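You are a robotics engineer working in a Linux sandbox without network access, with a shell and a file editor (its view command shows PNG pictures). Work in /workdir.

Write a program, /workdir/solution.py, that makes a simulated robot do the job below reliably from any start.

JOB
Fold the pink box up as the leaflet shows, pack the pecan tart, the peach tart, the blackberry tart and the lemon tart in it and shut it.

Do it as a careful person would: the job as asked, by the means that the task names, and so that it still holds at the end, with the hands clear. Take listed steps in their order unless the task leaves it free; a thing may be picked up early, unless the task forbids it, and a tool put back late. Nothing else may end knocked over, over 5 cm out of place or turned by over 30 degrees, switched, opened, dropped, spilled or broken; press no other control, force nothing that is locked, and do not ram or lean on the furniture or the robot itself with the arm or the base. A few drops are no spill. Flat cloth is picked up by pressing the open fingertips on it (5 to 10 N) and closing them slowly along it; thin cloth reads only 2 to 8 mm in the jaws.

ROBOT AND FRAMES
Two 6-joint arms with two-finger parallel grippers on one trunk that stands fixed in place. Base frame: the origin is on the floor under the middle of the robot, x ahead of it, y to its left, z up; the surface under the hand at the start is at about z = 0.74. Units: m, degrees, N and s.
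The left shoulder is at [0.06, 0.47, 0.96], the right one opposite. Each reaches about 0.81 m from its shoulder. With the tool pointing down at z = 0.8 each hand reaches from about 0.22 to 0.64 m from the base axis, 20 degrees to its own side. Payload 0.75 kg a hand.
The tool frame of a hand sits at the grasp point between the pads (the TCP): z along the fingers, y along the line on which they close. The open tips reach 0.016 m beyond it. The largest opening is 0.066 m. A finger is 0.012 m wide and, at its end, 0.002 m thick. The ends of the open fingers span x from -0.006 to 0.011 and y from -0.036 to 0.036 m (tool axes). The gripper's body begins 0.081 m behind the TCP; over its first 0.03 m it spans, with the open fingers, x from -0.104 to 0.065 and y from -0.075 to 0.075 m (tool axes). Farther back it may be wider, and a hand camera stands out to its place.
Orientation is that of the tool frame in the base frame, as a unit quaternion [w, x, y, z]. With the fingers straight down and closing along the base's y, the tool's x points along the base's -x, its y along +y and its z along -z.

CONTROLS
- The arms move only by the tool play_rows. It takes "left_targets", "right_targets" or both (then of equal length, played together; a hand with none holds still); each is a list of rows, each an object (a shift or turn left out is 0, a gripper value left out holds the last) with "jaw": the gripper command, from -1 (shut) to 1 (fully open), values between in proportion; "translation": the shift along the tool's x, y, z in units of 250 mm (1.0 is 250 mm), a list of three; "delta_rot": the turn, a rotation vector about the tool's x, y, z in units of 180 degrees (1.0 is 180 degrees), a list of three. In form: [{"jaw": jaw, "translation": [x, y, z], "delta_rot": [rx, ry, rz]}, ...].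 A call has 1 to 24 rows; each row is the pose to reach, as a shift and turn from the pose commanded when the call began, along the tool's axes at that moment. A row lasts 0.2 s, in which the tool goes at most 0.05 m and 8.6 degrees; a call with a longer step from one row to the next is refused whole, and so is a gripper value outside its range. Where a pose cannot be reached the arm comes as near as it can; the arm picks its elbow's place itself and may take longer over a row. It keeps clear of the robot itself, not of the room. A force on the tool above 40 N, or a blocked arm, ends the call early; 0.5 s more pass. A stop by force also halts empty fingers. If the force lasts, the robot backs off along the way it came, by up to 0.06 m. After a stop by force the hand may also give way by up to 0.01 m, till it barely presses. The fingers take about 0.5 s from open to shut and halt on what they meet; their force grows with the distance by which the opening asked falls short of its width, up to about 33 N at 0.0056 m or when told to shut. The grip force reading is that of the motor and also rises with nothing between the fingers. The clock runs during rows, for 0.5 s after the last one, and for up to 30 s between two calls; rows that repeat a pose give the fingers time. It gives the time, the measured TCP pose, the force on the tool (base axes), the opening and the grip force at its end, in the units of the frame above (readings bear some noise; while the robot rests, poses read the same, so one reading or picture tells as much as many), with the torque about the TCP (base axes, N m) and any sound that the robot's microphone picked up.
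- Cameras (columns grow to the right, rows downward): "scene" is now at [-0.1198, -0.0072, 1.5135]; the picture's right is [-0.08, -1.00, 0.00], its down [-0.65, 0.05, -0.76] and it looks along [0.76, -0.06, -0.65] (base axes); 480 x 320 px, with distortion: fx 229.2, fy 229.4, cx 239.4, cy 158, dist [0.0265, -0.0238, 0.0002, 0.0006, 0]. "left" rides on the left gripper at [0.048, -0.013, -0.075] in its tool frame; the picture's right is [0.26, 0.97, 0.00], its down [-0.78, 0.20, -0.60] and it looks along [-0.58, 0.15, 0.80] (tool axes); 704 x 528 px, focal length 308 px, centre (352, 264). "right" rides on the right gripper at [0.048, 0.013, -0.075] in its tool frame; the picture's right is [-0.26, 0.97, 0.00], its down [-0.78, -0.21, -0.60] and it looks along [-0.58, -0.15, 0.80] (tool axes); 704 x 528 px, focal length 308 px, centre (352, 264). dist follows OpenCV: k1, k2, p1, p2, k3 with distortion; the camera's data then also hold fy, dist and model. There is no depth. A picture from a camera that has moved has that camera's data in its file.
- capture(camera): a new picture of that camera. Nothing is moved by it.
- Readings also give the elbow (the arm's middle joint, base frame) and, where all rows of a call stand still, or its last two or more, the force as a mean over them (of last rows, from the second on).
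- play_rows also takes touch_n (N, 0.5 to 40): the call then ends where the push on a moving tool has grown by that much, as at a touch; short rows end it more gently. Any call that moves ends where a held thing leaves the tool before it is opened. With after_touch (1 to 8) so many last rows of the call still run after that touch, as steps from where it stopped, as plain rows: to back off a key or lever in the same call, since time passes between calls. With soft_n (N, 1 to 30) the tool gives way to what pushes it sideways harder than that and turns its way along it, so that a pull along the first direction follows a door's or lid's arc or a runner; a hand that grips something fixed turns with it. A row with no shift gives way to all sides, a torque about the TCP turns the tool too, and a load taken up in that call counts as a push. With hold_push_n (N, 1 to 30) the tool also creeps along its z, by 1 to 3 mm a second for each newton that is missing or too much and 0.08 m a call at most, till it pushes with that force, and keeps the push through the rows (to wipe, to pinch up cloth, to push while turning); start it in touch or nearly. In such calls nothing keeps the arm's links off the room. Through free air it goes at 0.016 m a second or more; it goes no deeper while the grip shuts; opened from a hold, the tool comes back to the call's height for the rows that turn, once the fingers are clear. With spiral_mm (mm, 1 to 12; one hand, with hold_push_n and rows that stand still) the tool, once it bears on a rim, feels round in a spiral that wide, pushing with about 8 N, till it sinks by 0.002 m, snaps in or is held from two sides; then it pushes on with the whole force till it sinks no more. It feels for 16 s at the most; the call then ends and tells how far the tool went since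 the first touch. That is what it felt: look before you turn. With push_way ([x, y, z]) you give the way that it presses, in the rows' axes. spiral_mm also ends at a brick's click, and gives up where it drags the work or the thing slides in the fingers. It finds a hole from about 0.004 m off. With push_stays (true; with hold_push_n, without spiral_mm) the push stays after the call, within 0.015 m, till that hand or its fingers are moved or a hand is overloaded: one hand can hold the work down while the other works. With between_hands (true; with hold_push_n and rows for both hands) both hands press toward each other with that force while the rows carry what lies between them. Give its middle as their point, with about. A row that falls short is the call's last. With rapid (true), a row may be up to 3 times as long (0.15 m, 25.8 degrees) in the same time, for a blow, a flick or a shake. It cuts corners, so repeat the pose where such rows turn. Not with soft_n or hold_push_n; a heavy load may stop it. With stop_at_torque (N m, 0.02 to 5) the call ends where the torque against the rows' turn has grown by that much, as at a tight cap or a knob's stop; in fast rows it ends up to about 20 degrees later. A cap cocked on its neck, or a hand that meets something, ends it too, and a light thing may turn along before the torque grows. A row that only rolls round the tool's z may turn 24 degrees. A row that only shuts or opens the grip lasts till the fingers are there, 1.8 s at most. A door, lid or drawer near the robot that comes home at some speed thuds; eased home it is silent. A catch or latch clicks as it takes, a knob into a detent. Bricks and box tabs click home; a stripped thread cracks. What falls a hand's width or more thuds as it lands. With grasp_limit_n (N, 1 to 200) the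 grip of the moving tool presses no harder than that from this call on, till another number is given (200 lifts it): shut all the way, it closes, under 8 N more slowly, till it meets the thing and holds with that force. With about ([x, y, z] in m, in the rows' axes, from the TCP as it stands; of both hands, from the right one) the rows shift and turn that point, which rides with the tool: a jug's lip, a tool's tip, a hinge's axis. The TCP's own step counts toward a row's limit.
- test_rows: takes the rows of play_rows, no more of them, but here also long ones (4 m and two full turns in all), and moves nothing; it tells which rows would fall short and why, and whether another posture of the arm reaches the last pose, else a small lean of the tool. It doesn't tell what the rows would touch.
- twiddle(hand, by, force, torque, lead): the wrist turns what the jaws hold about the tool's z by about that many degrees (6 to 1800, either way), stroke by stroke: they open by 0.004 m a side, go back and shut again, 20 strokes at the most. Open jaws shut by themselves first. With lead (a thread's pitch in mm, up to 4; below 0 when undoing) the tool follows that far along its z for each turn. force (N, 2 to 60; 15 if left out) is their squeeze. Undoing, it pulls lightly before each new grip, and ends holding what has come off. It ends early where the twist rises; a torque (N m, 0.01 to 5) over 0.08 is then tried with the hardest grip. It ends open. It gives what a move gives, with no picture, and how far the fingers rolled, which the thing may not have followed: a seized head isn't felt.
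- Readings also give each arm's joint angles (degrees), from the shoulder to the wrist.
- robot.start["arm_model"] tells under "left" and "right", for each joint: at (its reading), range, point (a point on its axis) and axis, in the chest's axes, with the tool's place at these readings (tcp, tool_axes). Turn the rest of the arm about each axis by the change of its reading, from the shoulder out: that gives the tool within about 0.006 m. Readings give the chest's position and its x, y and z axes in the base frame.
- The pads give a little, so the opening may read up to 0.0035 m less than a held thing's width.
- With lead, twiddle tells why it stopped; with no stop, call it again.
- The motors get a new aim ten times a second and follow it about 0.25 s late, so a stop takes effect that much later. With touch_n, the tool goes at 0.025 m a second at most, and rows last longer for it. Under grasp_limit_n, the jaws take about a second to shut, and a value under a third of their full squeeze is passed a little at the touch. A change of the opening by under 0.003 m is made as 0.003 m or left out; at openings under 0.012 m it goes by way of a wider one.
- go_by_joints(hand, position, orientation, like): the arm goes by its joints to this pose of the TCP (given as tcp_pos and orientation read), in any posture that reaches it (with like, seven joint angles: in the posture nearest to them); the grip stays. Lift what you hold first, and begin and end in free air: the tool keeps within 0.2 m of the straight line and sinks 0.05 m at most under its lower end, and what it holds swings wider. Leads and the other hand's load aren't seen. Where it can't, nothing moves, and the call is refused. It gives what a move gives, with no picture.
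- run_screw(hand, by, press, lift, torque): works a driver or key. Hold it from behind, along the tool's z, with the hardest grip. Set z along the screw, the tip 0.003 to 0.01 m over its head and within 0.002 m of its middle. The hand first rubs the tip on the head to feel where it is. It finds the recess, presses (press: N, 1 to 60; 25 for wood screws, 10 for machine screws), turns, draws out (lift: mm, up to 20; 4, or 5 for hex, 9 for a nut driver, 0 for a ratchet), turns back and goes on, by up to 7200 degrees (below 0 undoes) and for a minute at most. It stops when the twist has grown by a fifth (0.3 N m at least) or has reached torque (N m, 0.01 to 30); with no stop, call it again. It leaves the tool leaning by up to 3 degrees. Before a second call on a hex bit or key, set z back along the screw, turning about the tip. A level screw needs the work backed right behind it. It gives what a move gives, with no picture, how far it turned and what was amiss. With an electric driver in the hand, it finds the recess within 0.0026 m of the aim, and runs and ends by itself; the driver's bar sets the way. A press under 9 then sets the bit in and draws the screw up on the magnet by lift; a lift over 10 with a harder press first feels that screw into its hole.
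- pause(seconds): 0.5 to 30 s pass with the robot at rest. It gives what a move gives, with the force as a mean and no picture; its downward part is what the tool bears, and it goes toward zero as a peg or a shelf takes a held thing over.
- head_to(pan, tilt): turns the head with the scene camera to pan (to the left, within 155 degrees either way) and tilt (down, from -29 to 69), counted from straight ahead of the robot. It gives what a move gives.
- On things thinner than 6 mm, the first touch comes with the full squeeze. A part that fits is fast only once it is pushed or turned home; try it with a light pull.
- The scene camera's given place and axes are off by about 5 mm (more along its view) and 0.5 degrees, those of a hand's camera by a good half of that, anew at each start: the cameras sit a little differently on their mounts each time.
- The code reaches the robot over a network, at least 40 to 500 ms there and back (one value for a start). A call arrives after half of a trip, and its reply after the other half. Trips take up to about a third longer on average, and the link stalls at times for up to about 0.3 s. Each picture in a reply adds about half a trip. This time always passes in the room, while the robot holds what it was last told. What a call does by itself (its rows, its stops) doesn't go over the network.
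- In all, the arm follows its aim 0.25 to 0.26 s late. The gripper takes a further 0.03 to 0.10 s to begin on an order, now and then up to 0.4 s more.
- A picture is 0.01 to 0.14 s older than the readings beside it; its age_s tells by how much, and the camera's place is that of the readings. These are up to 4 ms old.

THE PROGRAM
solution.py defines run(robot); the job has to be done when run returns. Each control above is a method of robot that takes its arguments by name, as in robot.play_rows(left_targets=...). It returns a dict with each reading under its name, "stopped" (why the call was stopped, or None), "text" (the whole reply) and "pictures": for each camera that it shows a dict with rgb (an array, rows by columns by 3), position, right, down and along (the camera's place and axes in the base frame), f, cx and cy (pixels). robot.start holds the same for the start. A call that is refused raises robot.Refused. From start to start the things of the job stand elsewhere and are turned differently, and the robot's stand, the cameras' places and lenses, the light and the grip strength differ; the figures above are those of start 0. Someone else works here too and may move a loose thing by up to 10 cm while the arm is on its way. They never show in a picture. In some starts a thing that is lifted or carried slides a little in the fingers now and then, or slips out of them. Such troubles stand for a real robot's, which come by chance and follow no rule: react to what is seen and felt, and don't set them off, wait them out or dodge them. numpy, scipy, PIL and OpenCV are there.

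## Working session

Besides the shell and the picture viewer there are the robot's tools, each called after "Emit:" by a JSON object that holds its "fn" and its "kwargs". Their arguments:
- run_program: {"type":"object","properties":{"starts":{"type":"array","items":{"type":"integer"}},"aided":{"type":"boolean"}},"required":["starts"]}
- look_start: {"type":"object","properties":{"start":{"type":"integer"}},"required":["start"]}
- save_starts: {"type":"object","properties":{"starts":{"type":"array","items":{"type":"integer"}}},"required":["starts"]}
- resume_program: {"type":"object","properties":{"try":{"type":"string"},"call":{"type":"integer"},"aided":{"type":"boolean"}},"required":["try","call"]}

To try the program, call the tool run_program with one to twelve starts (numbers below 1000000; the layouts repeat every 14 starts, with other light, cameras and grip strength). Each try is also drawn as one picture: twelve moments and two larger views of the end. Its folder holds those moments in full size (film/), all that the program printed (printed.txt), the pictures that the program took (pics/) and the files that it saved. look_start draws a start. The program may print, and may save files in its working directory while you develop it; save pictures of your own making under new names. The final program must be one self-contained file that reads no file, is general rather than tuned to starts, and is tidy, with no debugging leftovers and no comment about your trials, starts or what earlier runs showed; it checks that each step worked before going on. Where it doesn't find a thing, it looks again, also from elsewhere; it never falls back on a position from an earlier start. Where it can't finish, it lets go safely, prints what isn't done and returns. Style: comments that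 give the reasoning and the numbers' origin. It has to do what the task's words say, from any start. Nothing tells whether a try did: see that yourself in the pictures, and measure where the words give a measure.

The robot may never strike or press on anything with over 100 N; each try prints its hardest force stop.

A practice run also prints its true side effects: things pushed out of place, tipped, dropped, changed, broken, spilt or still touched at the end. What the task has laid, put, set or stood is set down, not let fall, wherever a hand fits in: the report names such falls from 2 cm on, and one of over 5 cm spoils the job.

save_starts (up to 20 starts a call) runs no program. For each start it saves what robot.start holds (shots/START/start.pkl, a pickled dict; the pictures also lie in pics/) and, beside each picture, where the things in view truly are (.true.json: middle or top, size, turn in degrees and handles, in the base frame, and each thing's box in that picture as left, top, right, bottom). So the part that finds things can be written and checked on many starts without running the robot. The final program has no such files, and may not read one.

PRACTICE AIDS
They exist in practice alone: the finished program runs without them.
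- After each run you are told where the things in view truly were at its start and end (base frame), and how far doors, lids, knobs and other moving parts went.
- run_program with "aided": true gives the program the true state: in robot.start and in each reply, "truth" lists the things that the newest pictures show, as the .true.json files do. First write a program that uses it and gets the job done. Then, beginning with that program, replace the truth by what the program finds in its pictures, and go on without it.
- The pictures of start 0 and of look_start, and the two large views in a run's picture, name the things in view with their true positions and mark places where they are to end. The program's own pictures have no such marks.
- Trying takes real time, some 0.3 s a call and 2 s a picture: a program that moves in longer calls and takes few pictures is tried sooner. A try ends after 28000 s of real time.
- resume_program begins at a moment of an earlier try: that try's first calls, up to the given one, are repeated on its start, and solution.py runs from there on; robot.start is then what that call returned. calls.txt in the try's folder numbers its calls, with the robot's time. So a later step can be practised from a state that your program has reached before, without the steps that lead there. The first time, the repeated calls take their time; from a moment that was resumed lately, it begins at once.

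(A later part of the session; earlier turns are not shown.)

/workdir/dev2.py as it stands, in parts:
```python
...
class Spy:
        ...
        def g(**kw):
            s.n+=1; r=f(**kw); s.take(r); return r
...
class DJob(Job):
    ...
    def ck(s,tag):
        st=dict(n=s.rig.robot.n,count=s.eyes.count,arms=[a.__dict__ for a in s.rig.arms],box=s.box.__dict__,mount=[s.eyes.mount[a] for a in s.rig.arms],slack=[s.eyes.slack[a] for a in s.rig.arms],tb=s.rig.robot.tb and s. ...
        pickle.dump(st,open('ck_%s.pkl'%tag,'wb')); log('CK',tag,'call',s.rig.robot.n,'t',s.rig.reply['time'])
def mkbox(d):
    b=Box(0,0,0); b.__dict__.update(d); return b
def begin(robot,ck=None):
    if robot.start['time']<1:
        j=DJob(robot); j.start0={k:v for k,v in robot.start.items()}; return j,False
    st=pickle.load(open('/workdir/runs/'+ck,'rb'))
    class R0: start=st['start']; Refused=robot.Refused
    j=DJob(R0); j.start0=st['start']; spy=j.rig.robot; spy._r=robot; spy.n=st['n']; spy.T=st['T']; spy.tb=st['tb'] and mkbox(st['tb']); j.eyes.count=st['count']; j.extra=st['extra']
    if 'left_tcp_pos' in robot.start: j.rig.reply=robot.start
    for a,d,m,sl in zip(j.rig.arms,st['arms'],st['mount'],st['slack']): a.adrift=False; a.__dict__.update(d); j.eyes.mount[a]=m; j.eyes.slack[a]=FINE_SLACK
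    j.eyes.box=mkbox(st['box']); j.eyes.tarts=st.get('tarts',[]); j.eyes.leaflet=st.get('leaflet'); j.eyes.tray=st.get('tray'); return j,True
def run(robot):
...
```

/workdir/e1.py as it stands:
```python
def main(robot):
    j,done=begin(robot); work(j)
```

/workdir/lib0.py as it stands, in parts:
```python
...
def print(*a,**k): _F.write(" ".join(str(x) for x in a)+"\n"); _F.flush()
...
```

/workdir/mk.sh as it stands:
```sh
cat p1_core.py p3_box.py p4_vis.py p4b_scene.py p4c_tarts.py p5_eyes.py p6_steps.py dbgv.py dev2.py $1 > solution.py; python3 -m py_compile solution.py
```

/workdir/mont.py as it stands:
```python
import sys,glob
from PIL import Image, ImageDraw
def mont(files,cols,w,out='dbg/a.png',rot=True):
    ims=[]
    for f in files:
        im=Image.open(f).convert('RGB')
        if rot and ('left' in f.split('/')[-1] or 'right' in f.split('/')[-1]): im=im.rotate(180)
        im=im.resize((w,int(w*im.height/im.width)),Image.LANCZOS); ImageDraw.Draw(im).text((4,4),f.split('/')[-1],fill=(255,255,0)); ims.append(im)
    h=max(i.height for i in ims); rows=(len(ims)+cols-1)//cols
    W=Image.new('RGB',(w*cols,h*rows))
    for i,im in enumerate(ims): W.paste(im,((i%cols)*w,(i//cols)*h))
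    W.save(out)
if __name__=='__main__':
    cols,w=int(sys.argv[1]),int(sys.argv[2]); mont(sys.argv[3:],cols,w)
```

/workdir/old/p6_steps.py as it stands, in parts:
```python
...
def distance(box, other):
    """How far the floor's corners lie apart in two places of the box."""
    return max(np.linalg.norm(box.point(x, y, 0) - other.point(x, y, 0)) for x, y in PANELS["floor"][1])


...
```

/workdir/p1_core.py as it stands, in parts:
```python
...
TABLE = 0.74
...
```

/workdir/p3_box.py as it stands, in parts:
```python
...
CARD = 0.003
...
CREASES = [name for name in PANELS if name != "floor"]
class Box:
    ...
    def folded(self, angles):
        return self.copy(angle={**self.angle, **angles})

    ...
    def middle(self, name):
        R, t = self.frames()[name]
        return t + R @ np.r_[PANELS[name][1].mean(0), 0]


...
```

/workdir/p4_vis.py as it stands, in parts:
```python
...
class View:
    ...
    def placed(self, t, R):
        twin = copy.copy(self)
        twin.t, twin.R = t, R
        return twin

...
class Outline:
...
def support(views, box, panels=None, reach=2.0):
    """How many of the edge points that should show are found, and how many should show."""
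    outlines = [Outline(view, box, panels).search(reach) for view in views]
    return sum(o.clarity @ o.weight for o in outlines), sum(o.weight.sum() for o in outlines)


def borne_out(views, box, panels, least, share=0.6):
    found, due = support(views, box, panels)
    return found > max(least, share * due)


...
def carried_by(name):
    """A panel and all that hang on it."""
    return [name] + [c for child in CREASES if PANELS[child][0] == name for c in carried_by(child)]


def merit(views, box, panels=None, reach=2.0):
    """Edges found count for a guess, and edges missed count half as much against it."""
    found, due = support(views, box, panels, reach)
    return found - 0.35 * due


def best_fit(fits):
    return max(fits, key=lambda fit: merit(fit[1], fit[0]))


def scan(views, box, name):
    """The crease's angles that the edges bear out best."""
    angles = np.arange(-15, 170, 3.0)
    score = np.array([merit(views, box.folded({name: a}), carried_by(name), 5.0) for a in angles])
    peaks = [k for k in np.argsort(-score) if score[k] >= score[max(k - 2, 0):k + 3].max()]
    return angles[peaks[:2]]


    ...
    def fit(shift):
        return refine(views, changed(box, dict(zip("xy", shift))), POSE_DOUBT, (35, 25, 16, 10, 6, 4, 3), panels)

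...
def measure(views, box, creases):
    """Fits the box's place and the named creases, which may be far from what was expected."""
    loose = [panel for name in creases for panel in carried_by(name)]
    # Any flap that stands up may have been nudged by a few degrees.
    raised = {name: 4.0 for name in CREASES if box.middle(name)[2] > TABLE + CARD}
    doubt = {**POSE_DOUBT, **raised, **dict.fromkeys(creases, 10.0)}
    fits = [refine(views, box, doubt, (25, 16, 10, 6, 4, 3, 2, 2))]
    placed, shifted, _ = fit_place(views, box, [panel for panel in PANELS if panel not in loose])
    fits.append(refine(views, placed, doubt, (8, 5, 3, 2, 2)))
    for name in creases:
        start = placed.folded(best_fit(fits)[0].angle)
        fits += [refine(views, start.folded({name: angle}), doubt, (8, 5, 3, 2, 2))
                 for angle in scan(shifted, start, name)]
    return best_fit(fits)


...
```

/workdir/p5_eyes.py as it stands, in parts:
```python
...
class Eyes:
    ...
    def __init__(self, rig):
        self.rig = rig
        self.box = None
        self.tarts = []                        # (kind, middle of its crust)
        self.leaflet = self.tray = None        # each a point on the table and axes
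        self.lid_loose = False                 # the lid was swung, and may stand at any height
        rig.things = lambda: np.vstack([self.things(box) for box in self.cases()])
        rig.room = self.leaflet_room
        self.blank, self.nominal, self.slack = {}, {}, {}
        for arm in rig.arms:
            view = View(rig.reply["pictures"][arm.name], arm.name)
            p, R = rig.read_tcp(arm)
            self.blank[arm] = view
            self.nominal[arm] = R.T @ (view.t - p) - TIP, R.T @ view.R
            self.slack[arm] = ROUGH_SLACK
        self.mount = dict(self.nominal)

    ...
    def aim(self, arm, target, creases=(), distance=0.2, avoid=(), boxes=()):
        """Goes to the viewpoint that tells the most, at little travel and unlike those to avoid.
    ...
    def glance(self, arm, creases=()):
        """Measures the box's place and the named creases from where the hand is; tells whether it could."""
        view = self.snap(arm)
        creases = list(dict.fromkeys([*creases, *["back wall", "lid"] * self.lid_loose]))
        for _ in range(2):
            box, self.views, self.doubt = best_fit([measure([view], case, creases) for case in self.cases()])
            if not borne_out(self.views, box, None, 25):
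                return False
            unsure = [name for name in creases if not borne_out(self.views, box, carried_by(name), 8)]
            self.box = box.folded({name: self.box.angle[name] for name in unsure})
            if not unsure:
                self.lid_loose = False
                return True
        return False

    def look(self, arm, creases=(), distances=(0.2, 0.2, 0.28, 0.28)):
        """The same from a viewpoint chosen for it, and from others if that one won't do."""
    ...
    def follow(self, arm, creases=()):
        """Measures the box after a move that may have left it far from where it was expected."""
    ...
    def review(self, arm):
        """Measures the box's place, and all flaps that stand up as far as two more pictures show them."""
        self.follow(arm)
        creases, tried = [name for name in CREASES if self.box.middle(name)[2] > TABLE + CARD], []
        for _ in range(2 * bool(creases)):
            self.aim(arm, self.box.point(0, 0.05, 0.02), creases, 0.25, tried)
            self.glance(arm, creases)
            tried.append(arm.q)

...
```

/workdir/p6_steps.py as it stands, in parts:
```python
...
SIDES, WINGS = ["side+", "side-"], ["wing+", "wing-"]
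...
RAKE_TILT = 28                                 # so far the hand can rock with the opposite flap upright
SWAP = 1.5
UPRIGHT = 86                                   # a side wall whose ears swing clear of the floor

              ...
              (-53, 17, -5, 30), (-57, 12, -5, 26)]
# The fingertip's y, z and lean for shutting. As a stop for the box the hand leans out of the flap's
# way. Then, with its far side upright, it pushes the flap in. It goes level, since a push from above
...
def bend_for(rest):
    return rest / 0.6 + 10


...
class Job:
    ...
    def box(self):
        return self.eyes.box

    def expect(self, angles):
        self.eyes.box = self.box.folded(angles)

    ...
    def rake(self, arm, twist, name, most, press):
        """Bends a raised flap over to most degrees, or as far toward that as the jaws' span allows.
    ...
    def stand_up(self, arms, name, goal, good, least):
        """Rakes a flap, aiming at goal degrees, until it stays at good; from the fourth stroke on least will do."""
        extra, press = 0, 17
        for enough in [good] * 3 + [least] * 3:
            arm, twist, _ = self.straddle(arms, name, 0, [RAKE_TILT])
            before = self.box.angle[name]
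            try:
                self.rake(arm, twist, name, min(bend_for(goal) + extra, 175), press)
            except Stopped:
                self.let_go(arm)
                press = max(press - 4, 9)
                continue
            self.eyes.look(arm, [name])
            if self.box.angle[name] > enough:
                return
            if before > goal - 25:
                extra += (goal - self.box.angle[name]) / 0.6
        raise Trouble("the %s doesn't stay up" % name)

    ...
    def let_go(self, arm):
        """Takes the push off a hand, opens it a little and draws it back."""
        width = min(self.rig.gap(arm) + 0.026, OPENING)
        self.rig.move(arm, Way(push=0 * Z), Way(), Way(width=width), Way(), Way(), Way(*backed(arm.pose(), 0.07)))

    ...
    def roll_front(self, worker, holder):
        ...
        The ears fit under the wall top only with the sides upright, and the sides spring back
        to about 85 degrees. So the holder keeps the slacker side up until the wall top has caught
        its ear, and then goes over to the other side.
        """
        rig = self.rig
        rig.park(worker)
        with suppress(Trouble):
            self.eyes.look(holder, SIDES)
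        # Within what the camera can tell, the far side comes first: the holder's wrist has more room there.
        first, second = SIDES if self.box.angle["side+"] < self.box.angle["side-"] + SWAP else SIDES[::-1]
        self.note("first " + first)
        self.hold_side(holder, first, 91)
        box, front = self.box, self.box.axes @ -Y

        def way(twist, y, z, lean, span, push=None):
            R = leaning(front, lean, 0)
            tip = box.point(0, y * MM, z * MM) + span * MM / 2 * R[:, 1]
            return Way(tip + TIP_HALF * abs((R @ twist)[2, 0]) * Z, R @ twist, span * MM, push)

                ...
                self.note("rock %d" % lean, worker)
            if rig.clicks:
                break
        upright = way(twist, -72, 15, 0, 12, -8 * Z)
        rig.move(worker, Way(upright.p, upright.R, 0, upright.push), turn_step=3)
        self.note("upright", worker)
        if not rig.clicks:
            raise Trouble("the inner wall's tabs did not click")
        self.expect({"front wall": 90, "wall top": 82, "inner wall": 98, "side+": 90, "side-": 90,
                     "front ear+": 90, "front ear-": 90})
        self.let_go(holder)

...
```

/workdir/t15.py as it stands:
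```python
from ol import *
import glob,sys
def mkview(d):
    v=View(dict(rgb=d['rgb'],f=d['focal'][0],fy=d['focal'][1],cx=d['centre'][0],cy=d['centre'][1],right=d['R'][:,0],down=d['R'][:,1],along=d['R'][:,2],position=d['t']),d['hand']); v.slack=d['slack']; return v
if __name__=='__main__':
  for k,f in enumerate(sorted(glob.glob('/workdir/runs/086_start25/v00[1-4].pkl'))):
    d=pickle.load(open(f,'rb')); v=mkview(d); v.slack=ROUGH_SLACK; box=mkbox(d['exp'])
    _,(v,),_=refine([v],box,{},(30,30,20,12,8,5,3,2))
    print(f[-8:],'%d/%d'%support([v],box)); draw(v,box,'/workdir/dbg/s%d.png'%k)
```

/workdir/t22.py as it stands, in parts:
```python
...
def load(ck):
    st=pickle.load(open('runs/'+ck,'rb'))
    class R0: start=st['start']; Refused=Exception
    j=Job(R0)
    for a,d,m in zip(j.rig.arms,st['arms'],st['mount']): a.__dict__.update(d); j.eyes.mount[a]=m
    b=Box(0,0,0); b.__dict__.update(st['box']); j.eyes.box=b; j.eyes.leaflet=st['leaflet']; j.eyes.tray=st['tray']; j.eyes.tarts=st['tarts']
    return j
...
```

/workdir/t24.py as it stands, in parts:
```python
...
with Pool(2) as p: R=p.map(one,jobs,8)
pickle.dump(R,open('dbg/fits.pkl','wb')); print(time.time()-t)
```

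```bash
cd /workdir && cat ol.py | head; sed -i "s#'dbg/fits.pkl'#'/workdir/dbg/fits.pkl'#" t24.py && OMP_NUM_THREADS=1 timeout 575 python3 t24.py
```

```text
# offline: load a checkpoint into a job without a robot
import os,sys; os.chdir('/workdir/dbg'); sys.path.insert(0,'/workdir')
from solution import *
import solution
class NoRobot:
    start={'time':5}
    class Refused(Exception): pass
def load(ck): return begin(NoRobot,ck)[0]
1748
289.00179290771484
```

```bash
cd /workdir && cat > t25.py <<'E'
import pickle,numpy as np
R=pickle.load(open('dbg/fits.pkl','rb'))
def ok(f): return f['sup'][0]>max(25,0.6*f['sup'][1])
def okc(f,i): return f['own'][i][0]>max(8,0.6*f['own'][i][1])
def ev(lam,mu,show=False):
    good=bad=fail=0
    for d,n,cre,ex,tr,F in R:
        f=max(F,key=lambda f:f['merit']-lam*sum(abs(x) for x in f['dexp'])-mu*1000*f['shift'])
        if not ok(f): fail+=1; continue
        wrong=[c for i,c in enumerate(cre) if okc(f,i) and abs(f['err'][i])>7]
        if wrong or f['perr']>0.014:
            bad+=1
            if show: print('  ',d,n,cre,np.round(ex),np.round(tr),np.round(f['err']),'%.0f'%(f['perr']*1000),np.round(f['sup']),np.round(f['own']).tolist(),'merit %.0f'%f['merit'],'right:',[(round(g['merit']),np.round(g['sup']).tolist()) for g in F if max(map(abs,g['err']))<4][:1])
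        elif all(okc(f,i) for i in range(len(cre))): good+=1
        else: fail+=1
    print(lam,mu,good,bad,fail)
ev(0,0,True)
for lam in(0.1,0.2,0.3,0.4,0.6): 
    for mu in(0,0.5): ev(lam,mu)
ev(0.3,0,True)
E
python3 t25.py
```

```text
   087_start23 29 ['side+'] [67.] [66.] [45.] 17 [ 84. 113.] [[65.0, 82.0]] merit 44 right: [(-14, [25.0, 110.0])]
   087_start23 46 ['side+', 'side-'] [83. 83.] [82. 82.] [-64.   1.] 6 [75. 93.] [[25.0, 31.0], [0.0, 0.0]] merit 42 right: [(39, [68.0, 83.0])]
   087_start23 75 ['side+', 'side-'] [89. 92.] [89. 89.] [-90.   5.] 7 [52. 85.] [[15.0, 15.0], [10.0, 23.0]] merit 22 right: [(17, [47.0, 86.0])]
   087_start25 33 ['side+', 'side-'] [86. 82.] [84. 81.] [-66.   0.] 8 [72. 81.] [[28.0, 29.0], [0.0, 0.0]] merit 43 right: [(39, [66.0, 75.0])]
   087_start35 36 ['side+', 'side-'] [84. 81.] [84. 80.] [-68.   1.] 4 [79. 88.] [[27.0, 29.0], [0.0, 0.0]] merit 49 right: [(46, [75.0, 83.0])]
   087_start50 32 ['side+', 'side-'] [85. 83.] [83. 83.] [-67.  -5.] 3 [70. 79.] [[28.0, 30.0], [0.0, 0.0]] merit 42 right: [(39, [66.0, 77.0])]
   087_start55 34 ['side+', 'side-'] [84. 82.] [83. 82.] [-66.   0.] 9 [70. 92.] [[28.0, 31.0], [0.0, 0.0]] merit 38 right: [(38, [68.0, 87.0])]
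   088_start28 34 ['side+', 'side-'] [81. 83.] [80. 83.] [-60.   0.] 5 [72. 88.] [[23.0, 27.0], [0.0, 0.0]] merit 41 right: [(40, [68.0, 80.0])]
   088_start30 95 ['side+', 'side-'] [90. 90.] [89. 89.] [-88.   5.] 4 [50. 74.] [[11.0, 11.0], [10.0, 18.0]] merit 24 right: []
   088_start34 52 ['side+', 'side-'] [83. 84.] [83. 85.] [-63.   1.] 6 [75. 92.] [[25.0, 26.0], [12.0, 19.0]] merit 43 right: [(42, [70.0, 79.0])]
   088_start38 36 ['side+', 'side-'] [81. 86.] [80. 86.] [-58.   0.] 6 [71. 84.] [[22.0, 26.0], [9.0, 9.0]] merit 42 right: [(39, [67.0, 81.0])]
   088_start43 12 ['side+'] [18.] [17.] [9.] 4 [154. 157.] [[18.0, 18.0]] merit 99 right: [(-89, [11.0, 287.0])]
   088_start47 72 ['flap'] [16.] [32.] [-10.] 8 [78. 88.] [[29.0, 35.0]] merit 47 right: []
   088_start49 45 ['side-'] [86.] [79.] [-99.] 6 [167. 204.] [[39.0, 62.0]] merit 96 right: [(96, [161.0, 187.0])]
   088_start49 49 ['side+', 'side-'] [83. 85.] [82. 84.] [-67.   1.] 7 [69. 85.] [[31.0, 32.0], [0.0, 0.0]] merit 39 right: [(38, [66.0, 81.0])]
   089_start32 42 ['side+', 'side-'] [86. 82.] [86. 82.] [-72.   0.] 1 [71. 88.] [[30.0, 30.0], [0.0, 0.0]] merit 40 right: [(39, [68.0, 84.0])]
   089_start32 77 ['side+', 'side-'] [92. 91.] [89. 89.] [-91.   7.] 3 [51. 80.] [[15.0, 15.0], [6.0, 18.0]] merit 23 right: []
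   089_start62 25 ['side+'] [74.] [73.] [46.] 16 [ 79. 119.] [[60.0, 81.0]] merit 37 right: [(-17, [23.0, 113.0])]
   089_start62 37 ['side+', 'side-'] [85. 83.] [83. 82.] [-64.   0.] 7 [70. 91.] [[25.0, 29.0], [0.0, 0.0]] merit 38 right: [(36, [66.0, 85.0])]
   089_start66 32 ['side+', 'side-'] [84. 83.] [83. 82.] [-69.   0.] 7 [77. 95.] [[30.0, 32.0], [0.0, 0.0]] merit 44 right: [(43, [74.0, 90.0])]
   089_start66 62 ['side+', 'side-'] [89. 91.] [89. 89.] [-87.   6.] 7 [46. 73.] [[9.0, 9.0], [10.0, 18.0]] merit 21 right: []
   089_start68 36 ['side+', 'side-'] [82. 82.] [83. 81.] [-60.   1.] 5 [ 93. 107.] [[29.0, 31.0], [0.0, 0.0]] merit 56 right: [(55, [92.0, 105.0])]
   089_start69 34 ['side+', 'side-'] [84. 82.] [82. 82.] [-63.  -4.] 8 [68. 78.] [[27.0, 29.0], [0.0, 0.0]] merit 41 right: [(36, [66.0, 86.0])]
   089_start73 29 ['side+', 'side-'] [84. 84.] [83. 84.] [-66.  -6.] 6 [74. 83.] [[32.0, 32.0], [0.0, 0.0]] merit 45 right: [(37, [69.0, 91.0])]
   089_start74 48 ['side+', 'side-'] [85. 83.] [84. 82.] [-67.  -4.] 3 [67. 77.] [[27.0, 28.0], [0.0, 0.0]] merit 40 right: [(33, [62.0, 84.0])]
   089_start77 38 ['side+', 'side-'] [83. 82.] [83. 81.] [-67.   1.] 9 [80. 94.] [[30.0, 31.0], [0.0, 0.0]] merit 47 right: [(45, [76.0, 89.0])]
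   089_start77 73 ['side+', 'side-'] [92. 91.] [89. 89.] [-90.   7.] 4 [56. 78.] [[13.0, 13.0], [9.0, 18.0]] merit 29 right: [(20, [48.0, 79.0])]
   089_start81 30 ['side+', 'side-'] [85. 83.] [82. 83.] [-66.  -5.] 9 [75. 89.] [[30.0, 31.0], [0.0, 0.0]] merit 43 right: [(39, [70.0, 89.0])]
   089_start84 29 ['side+', 'side-'] [83. 83.] [82. 83.] [-64.  -0.] 3 [67. 78.] [[25.0, 27.0], [0.0, 0.0]] merit 39 right: [(37, [63.0, 73.0])]
   095_start33 41 ['side+', 'side-'] [86. 85.] [85. 84.] [-68.   1.] 3 [74. 90.] [[25.0, 26.0], [11.0, 18.0]] merit 42 right: [(40, [70.0, 86.0])]
   095_start36 40 ['side+', 'side-'] [89. 85.] [86. 84.] [-75.   1.] 5 [72. 85.] [[30.0, 30.0], [0.0, 0.0]] merit 42 right: [(39, [68.0, 81.0])]
   095_start36 46 ['side+', 'front ear+'] [87. 86.] [87. 80.] [-92.   6.] 2 [213. 253.] [[43.0, 64.0], [0.0, 2.0]] merit 124 right: []
   095_start37 33 ['side+', 'side-'] [86. 85.] [84. 84.] [-68.  -6.] 8 [73. 92.] [[30.0, 33.0], [0.0, 0.0]] merit 41 right: [(40, [68.0, 80.0])]
   095_start39 33 ['side+', 'side-'] [86. 85.] [86. 84.] [-70.   1.] 9 [71. 78.] [[28.0, 28.0], [0.0, 0.0]] merit 43 right: [(37, [62.0, 72.0])]
   095_start42 30 ['side+', 'side-'] [86. 86.] [83. 86.] [-67.  -1.] 4 [ 88. 115.] [[28.0, 30.0], [23.0, 36.0]] merit 48 right: [(45, [83.0, 109.0])]
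   095_start45 31 ['side+', 'side-'] [87. 84.] [86. 84.] [-71.   0.] 5 [66. 76.] [[26.0, 28.0], [0.0, 0.0]] merit 39 right: [(34, [58.0, 70.0])]
   095_start46 37 ['side+', 'side-'] [85. 85.] [83. 85.] [-66.  -1.] 5 [ 85. 112.] [[29.0, 32.0], [14.0, 27.0]] merit 46 right: [(45, [83.0, 110.0])]
   095_start46 43 ['side+', 'front ear+'] [87. 86.] [87. 83.] [-94.  -5.] 3 [201. 243.] [[44.0, 65.0], [0.0, 0.0]] merit 116 right: [(105, [201.0, 274.0])]
   095_start48 22 ['side+'] [66.] [66.] [53.] 21 [ 79. 124.] [[57.0, 80.0]] merit 36 right: [(-3, [33.0, 105.0])]
   095_start48 37 ['side+', 'side-'] [86. 85.] [86. 85.] [-71.   1.] 5 [ 83. 108.] [[27.0, 29.0], [17.0, 30.0]] merit 45 right: [(44, [80.0, 101.0])]
   095_start51 35 ['side+', 'side-'] [85. 85.] [85. 84.] [-68.   0.] 8 [69. 80.] [[26.0, 29.0], [0.0, 0.0]] merit 41 right: [(40, [66.0, 74.0])]
   095_start71 43 ['side+', 'side-'] [96. 89.] [91. 89.] [-85.   1.] 4 [ 92. 123.] [[29.0, 33.0], [38.0, 41.0]] merit 48 right: [(46, [93.0, 134.0])]
   095_start81 20 ['side+'] [82.] [81.] [40.] 24 [ 87. 114.] [[62.0, 82.0]] merit 48 right: [(45, [75.0, 87.0])]
   095_start81 30 ['side+', 'side-'] [86. 85.] [86. 84.] [-73.   1.] 8 [67. 79.] [[28.0, 30.0], [0.0, 0.0]] merit 39 right: [(35, [60.0, 72.0])]
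0 0 1509 44 195
0.1 0 1516 6 226
0.1 0.5 1516 7 225
0.2 0 1516 6 226
0.2 0.5 1516 6 226
0.3 0 1513 6 229
0.3 0.5 1513 6 229
0.4 0 1512 6 230
0.4 0.5 1512 6 230
0.6 0 1509 7 232
0.6 0.5 1509 7 232
   087_start23 29 ['side+'] [67.] [66.] [45.] 17 [ 84. 113.] [[65.0, 82.0]] merit 44 right: [(-14, [25.0, 110.0])]
   088_start43 12 ['side+'] [18.] [17.] [9.] 4 [154. 157.] [[18.0, 18.0]] merit 99 right: [(-89, [11.0, 287.0])]
   088_start47 72 ['flap'] [16.] [32.] [-10.] 8 [78. 88.] [[29.0, 35.0]] merit 47 right: []
   089_start62 25 ['side+'] [74.] [73.] [46.] 16 [ 79. 119.] [[60.0, 81.0]] merit 37 right: [(-17, [23.0, 113.0])]
   095_start46 31 ['side-'] [74.] [84.] [-3.] 21 [33. 49.] [[0.0, 0.0]] merit 16 right: [(16, [33.0, 49.0])]
   095_start48 22 ['side+'] [66.] [66.] [53.] 21 [ 79. 124.] [[57.0, 80.0]] merit 36 right: [(-3, [33.0, 105.0])]
0.3 0 1513 6 229
```

```bash
cd /workdir && grep -B4 -A5 "^LOOK22 " runs/095_start48/log.txt | cut -c1-200;  grep -B3 -A4 "^LOOK25 " runs/089_start62/log.txt | cut -c1-200; python3 mont.py 2 700 runs/095_start48/v022_*.png runs/089_start62/v025_*.png runs/087_start23/v029_*.png runs/095_start81/v020_*.png
```

```text
LOOK21  (421.8 197.7 13.0) S+=66 sup 106/111 sd 0.6 | true (426.0 198.0 13.0) S+=65
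   STOP 116 stopped in row 20 (left hand): the force on the tool passed its limit at 40 N (the readings are from after the stop); the commanded pose is now the measured one
   resync F [-1.9, 0.8, 3.3] [ 3.5 -2.1  6. ]
   anchor 117 left [ 1.  -0.7  1.4]
LOOK22  (426.9 199.4 12.7) S+=119 sup 79/124 sd 0.5 | true (407.0 193.0 13.0) S+=66
#126 most 163 inset 48 limit 40 L e[17.6  2.5 19.6] F[ 4  2 34] w22.7 (404.0 193.0 13.0) S+=91 S-=54
LOOK23 FAILED (426.9 199.4 12.7) S+=119 sup 10/165 sd 0.6 | true (402.0 193.0 13.0) S+=66
LOOK24  (397.5 192.8 12.7) S+=66 sup 207/269 sd 0.3 | true (402.0 193.0 13.0) S+=66
LOOK25  (398.4 193.0 12.4) S+=66 sup 105/110 sd 0.6 | true (402.0 193.0 13.0) S+=66
#140 most 158 inset 41 limit 40 L e[4.  1.1 2.4] F[ 6  0 15] w19.8 (401.0 192.0 13.0) S+=144 S-=54 FE+=-16 BE+=-16
   STOP 123 stopped in row 23 (left hand): the force on the tool passed its limit at 40 N (the readings are from after the stop); the commanded pose is now the measured one
   resync F [0.0, 0.3, 2.9] [ 2.5 -2.4  6.1]
   anchor 124 left [-0.3 -0.2  0.5]
LOOK25  (408.7 201.9 8.3) S+=120 sup 78/118 sd 0.4 | true (393.0 202.0 8.0) S+=73
#131 most 153 inset 48 limit 40 L e[0.  1.1 0.4] F[ 5  0 14] w24.4 (393.0 202.0 8.0) S+=122 S-=40 FE+=-1 BE+=-1
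LOOK26  (386.0 201.0 7.9) S+=74 sup 142/160 sd 0.4 | true (391.0 202.0 8.0) S+=73
LOOK27  (385.4 200.7 8.2)  sup 110/113 sd  | true (391.0 202.0 8.0) 
LOOK28  (422.7 205.5 7.8)  sup 102/108 sd  | true (430.0 206.0 8.0) 
```

View /workdir/dbg/a.png

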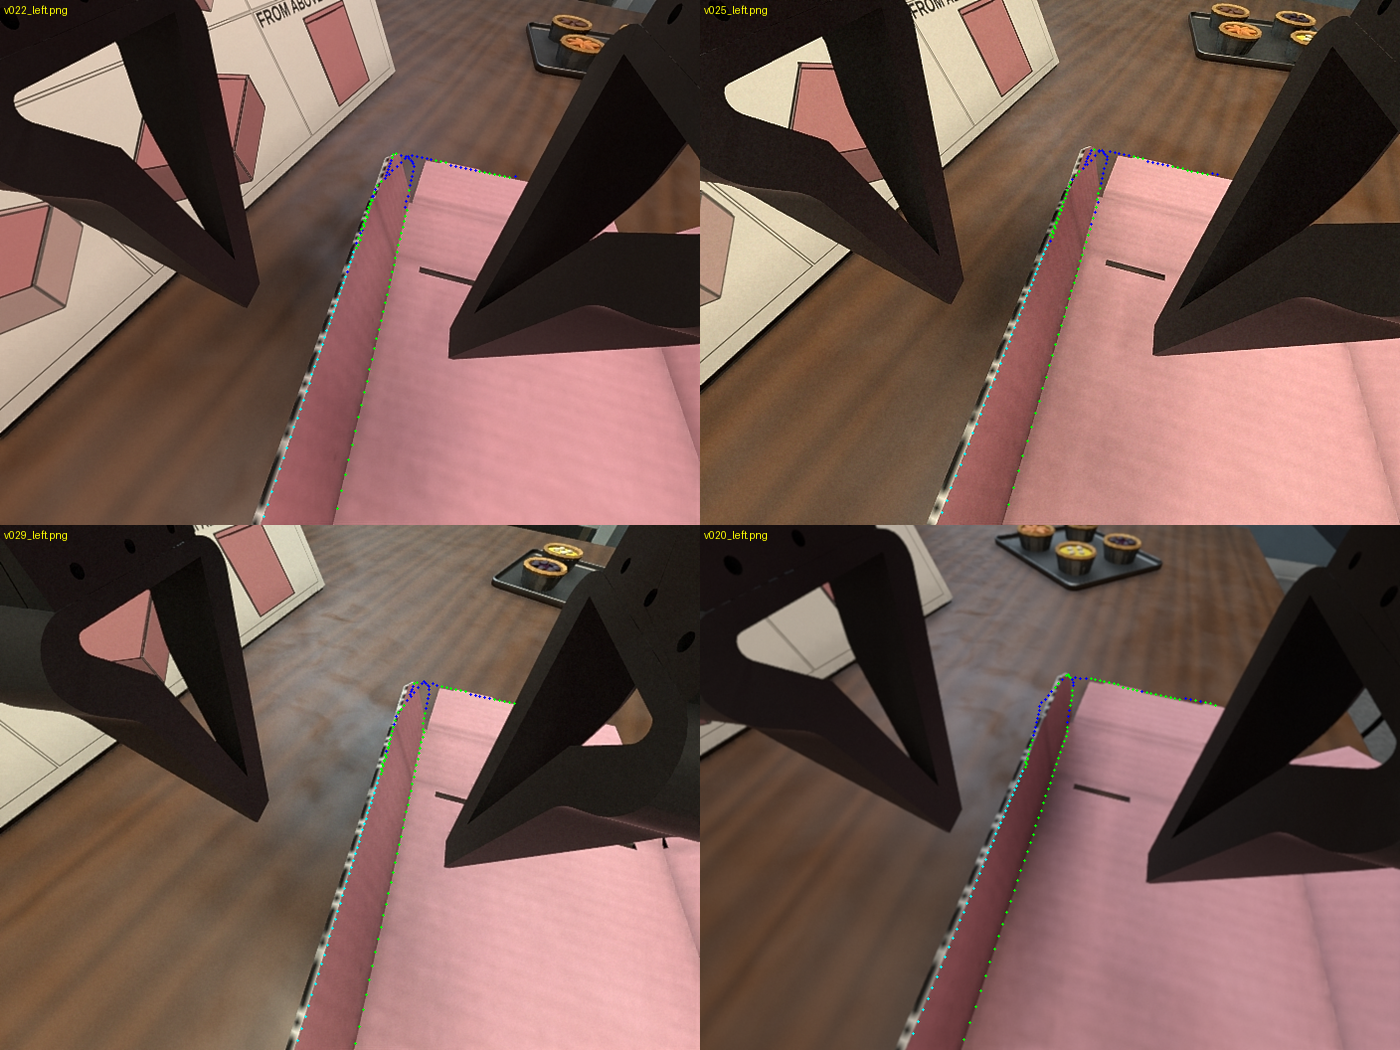

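```bash
cd /workdir && python3 - <<'E'
def edit(f,pairs):
    s=open(f).read()
    for a,b in pairs:
        assert s.count(a)==1,(f,s.count(a),a)
        s=s.replace(a,b)
    open(f,'w').write(s)
edit('p4_vis.py',[
('''    """The crease's angles that the edges bear out best."""
    angles = np.arange(-15, 170, 3.0)
''','''    """The crease's angles that the edges bear out best; no crease stays beyond 100 degrees by itself."""
    angles = np.arange(-15, 100, 3.0)
'''),
('''    """Fits the box's place and the named creases, which may be far from what was expected."""
''','''    """Fits the box's place and the named creases, which may be far from what was expected."""
    def likely(fit):
        # A flap that shows only one edge fits two angles alike; then the nearer one is taken.
        return merit(fit[1], fit[0]) - 0.2 * sum(abs(fit[0].angle[name] - box.angle[name]) for name in creases)

'''),
('start = placed.folded(best_fit(fits)[0].angle)','start = placed.folded(max(fits, key=likely)[0].angle)'),
('''                 for angle in scan(shifted, start, name)]
    return best_fit(fits)
''','''                 for angle in scan(shifted, start, name)]
    return max(fits, key=likely)
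''')])
edit('p5_eyes.py',[
('''        self.lid_loose = False                 # the lid was swung''','''        self.locked = []                       # creases that can't move any more
        self.lid_loose = False                 # the lid was swung'''),
('''        creases = list(dict.fromkeys([*creases, *["back wall", "lid"] * self.lid_loose]))
''','''        creases = [name for name in dict.fromkeys([*creases, *["back wall", "lid"] * self.lid_loose])
                   if name not in self.locked]
'''),
('for name in unsure})','for name in unsure + self.locked})'),
('''        """Measures the box's place, and all flaps that stand up as far as two more pictures show them."""
        self.follow(arm)
        creases, tried = [name for name in CREASES if self.box.middle(name)[2] > TABLE + CARD], []
''','''        """Measures the box's place, and all flaps that have been bent as far as two more pictures show them."""
        self.follow(arm)
        creases, tried = [name for name in CREASES if self.box.angle[name] and name not in self.locked], []
''')])
edit('p6_steps.py',[
('''            before = self.box.angle[name]
            try:
                self.rake(arm, twist, name, min(bend_for(goal) + extra, 175), press)
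            except Stopped:
                self.let_go(arm)
                press = max(press - 4, 9)
                continue
            self.eyes.look(arm, [name])
            if self.box.angle[name] > enough:
                return
            if before > goal - 25:
''','''            # A stroke that starts from far below is cut short by the jaws' span, and tells nothing about the aim.
            telling = self.box.angle[name] > goal - 25
            try:
                self.rake(arm, twist, name, min(bend_for(goal) + extra, 175), press)
            except Stopped:
                self.let_go(arm)
                press, telling = max(press - 4, 9), False
            self.eyes.look(arm, [name])
            if self.box.angle[name] > enough:
                return
            if telling:
'''),
('''        self.expect({"front wall": 90, "wall top": 82, "inner wall": 98, "side+": 90, "side-": 90,
                     "front ear+": 90, "front ear-": 90})
''','''        self.expect(LOCKED)
        self.eyes.locked = list(LOCKED)
'''),
('''# The fingertip's y, z and lean for shutting.''','''# How the creases stand once the inner wall's tabs are in their slots.
LOCKED = {"front wall": 90, "wall top": 81, "inner wall": 99, "side+": 90, "side-": 90,
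          "front ear+": 90, "front ear-": 90}
# The fingertip's y, z and lean for shutting.'''),
('''        # Within what the camera can tell, the far side comes first: the holder's wrist has more room there.
        first, second = SIDES if self.box.angle["side+"] < self.box.angle["side-"] + SWAP else SIDES[::-1]
''','''        first, second = sorted(SIDES, key=self.box.angle.get)
'''),
('SWAP = 1.5\n','')])
s=open('dev2.py').read()
s=s.replace("tray=s.eyes.tray)","tray=s.eyes.tray,locked=s.eyes.locked)").replace("j.eyes.tray=st.get('tray');","j.eyes.tray=st.get('tray'); j.eyes.locked=st.get('locked',[]);")
open('dev2.py','w').write(s)
E
sh mk.sh e1.py; cat > t26.py <<'E'
from t15 import *
for d,n,cre in (('087_start23',29,['side+']),('089_start62',25,['side+']),('095_start48',22,['side+']),('095_start81',20,['side+']),('095_start71',43,SIDES),('095_start36',46,['front ear+','side+'])):
    x=pickle.load(open('/workdir/runs/%s/v%03d.pkl'%(d,n),'rb')); v=mkview(x); box=mkbox(x['exp']); tb=mkbox(x['truth'])
    b,vs,_=measure([v],box,cre); print(d,n,borne_out(vs,b,None,25),[(round(b.angle[c]),round(tb.angle[c]),borne_out(vs,b,carried_by(c),8)) for c in cre],round(b.distance(tb)*1000),'%d/%d'%support(vs,b))
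E
python3 t26.py; grep -n "def lock_front" -A4 p6_steps.py
```

```text
087_start23 29 True [(93, 66, np.False_)] 17 29/48
089_start62 25 True [(99, 73, np.False_)] 17 30/50
095_start48 22 True [(99, 66, np.False_)] 21 31/51
095_start81 20 True [(82, 81, np.True_)] 9 75/87
095_start71 43 True [(93, 91, np.True_), (90, 89, np.True_)] 5 94/134
095_start36 46 True [(86, 80, np.False_), (89, 87, np.False_)] 2 222/290
720:    def lock_front(self):
721-        self.turn_in_front_ears()
722-        self.roll_front(self.right, self.left)
723-
724-    def turn_in_back_ears(self):
```

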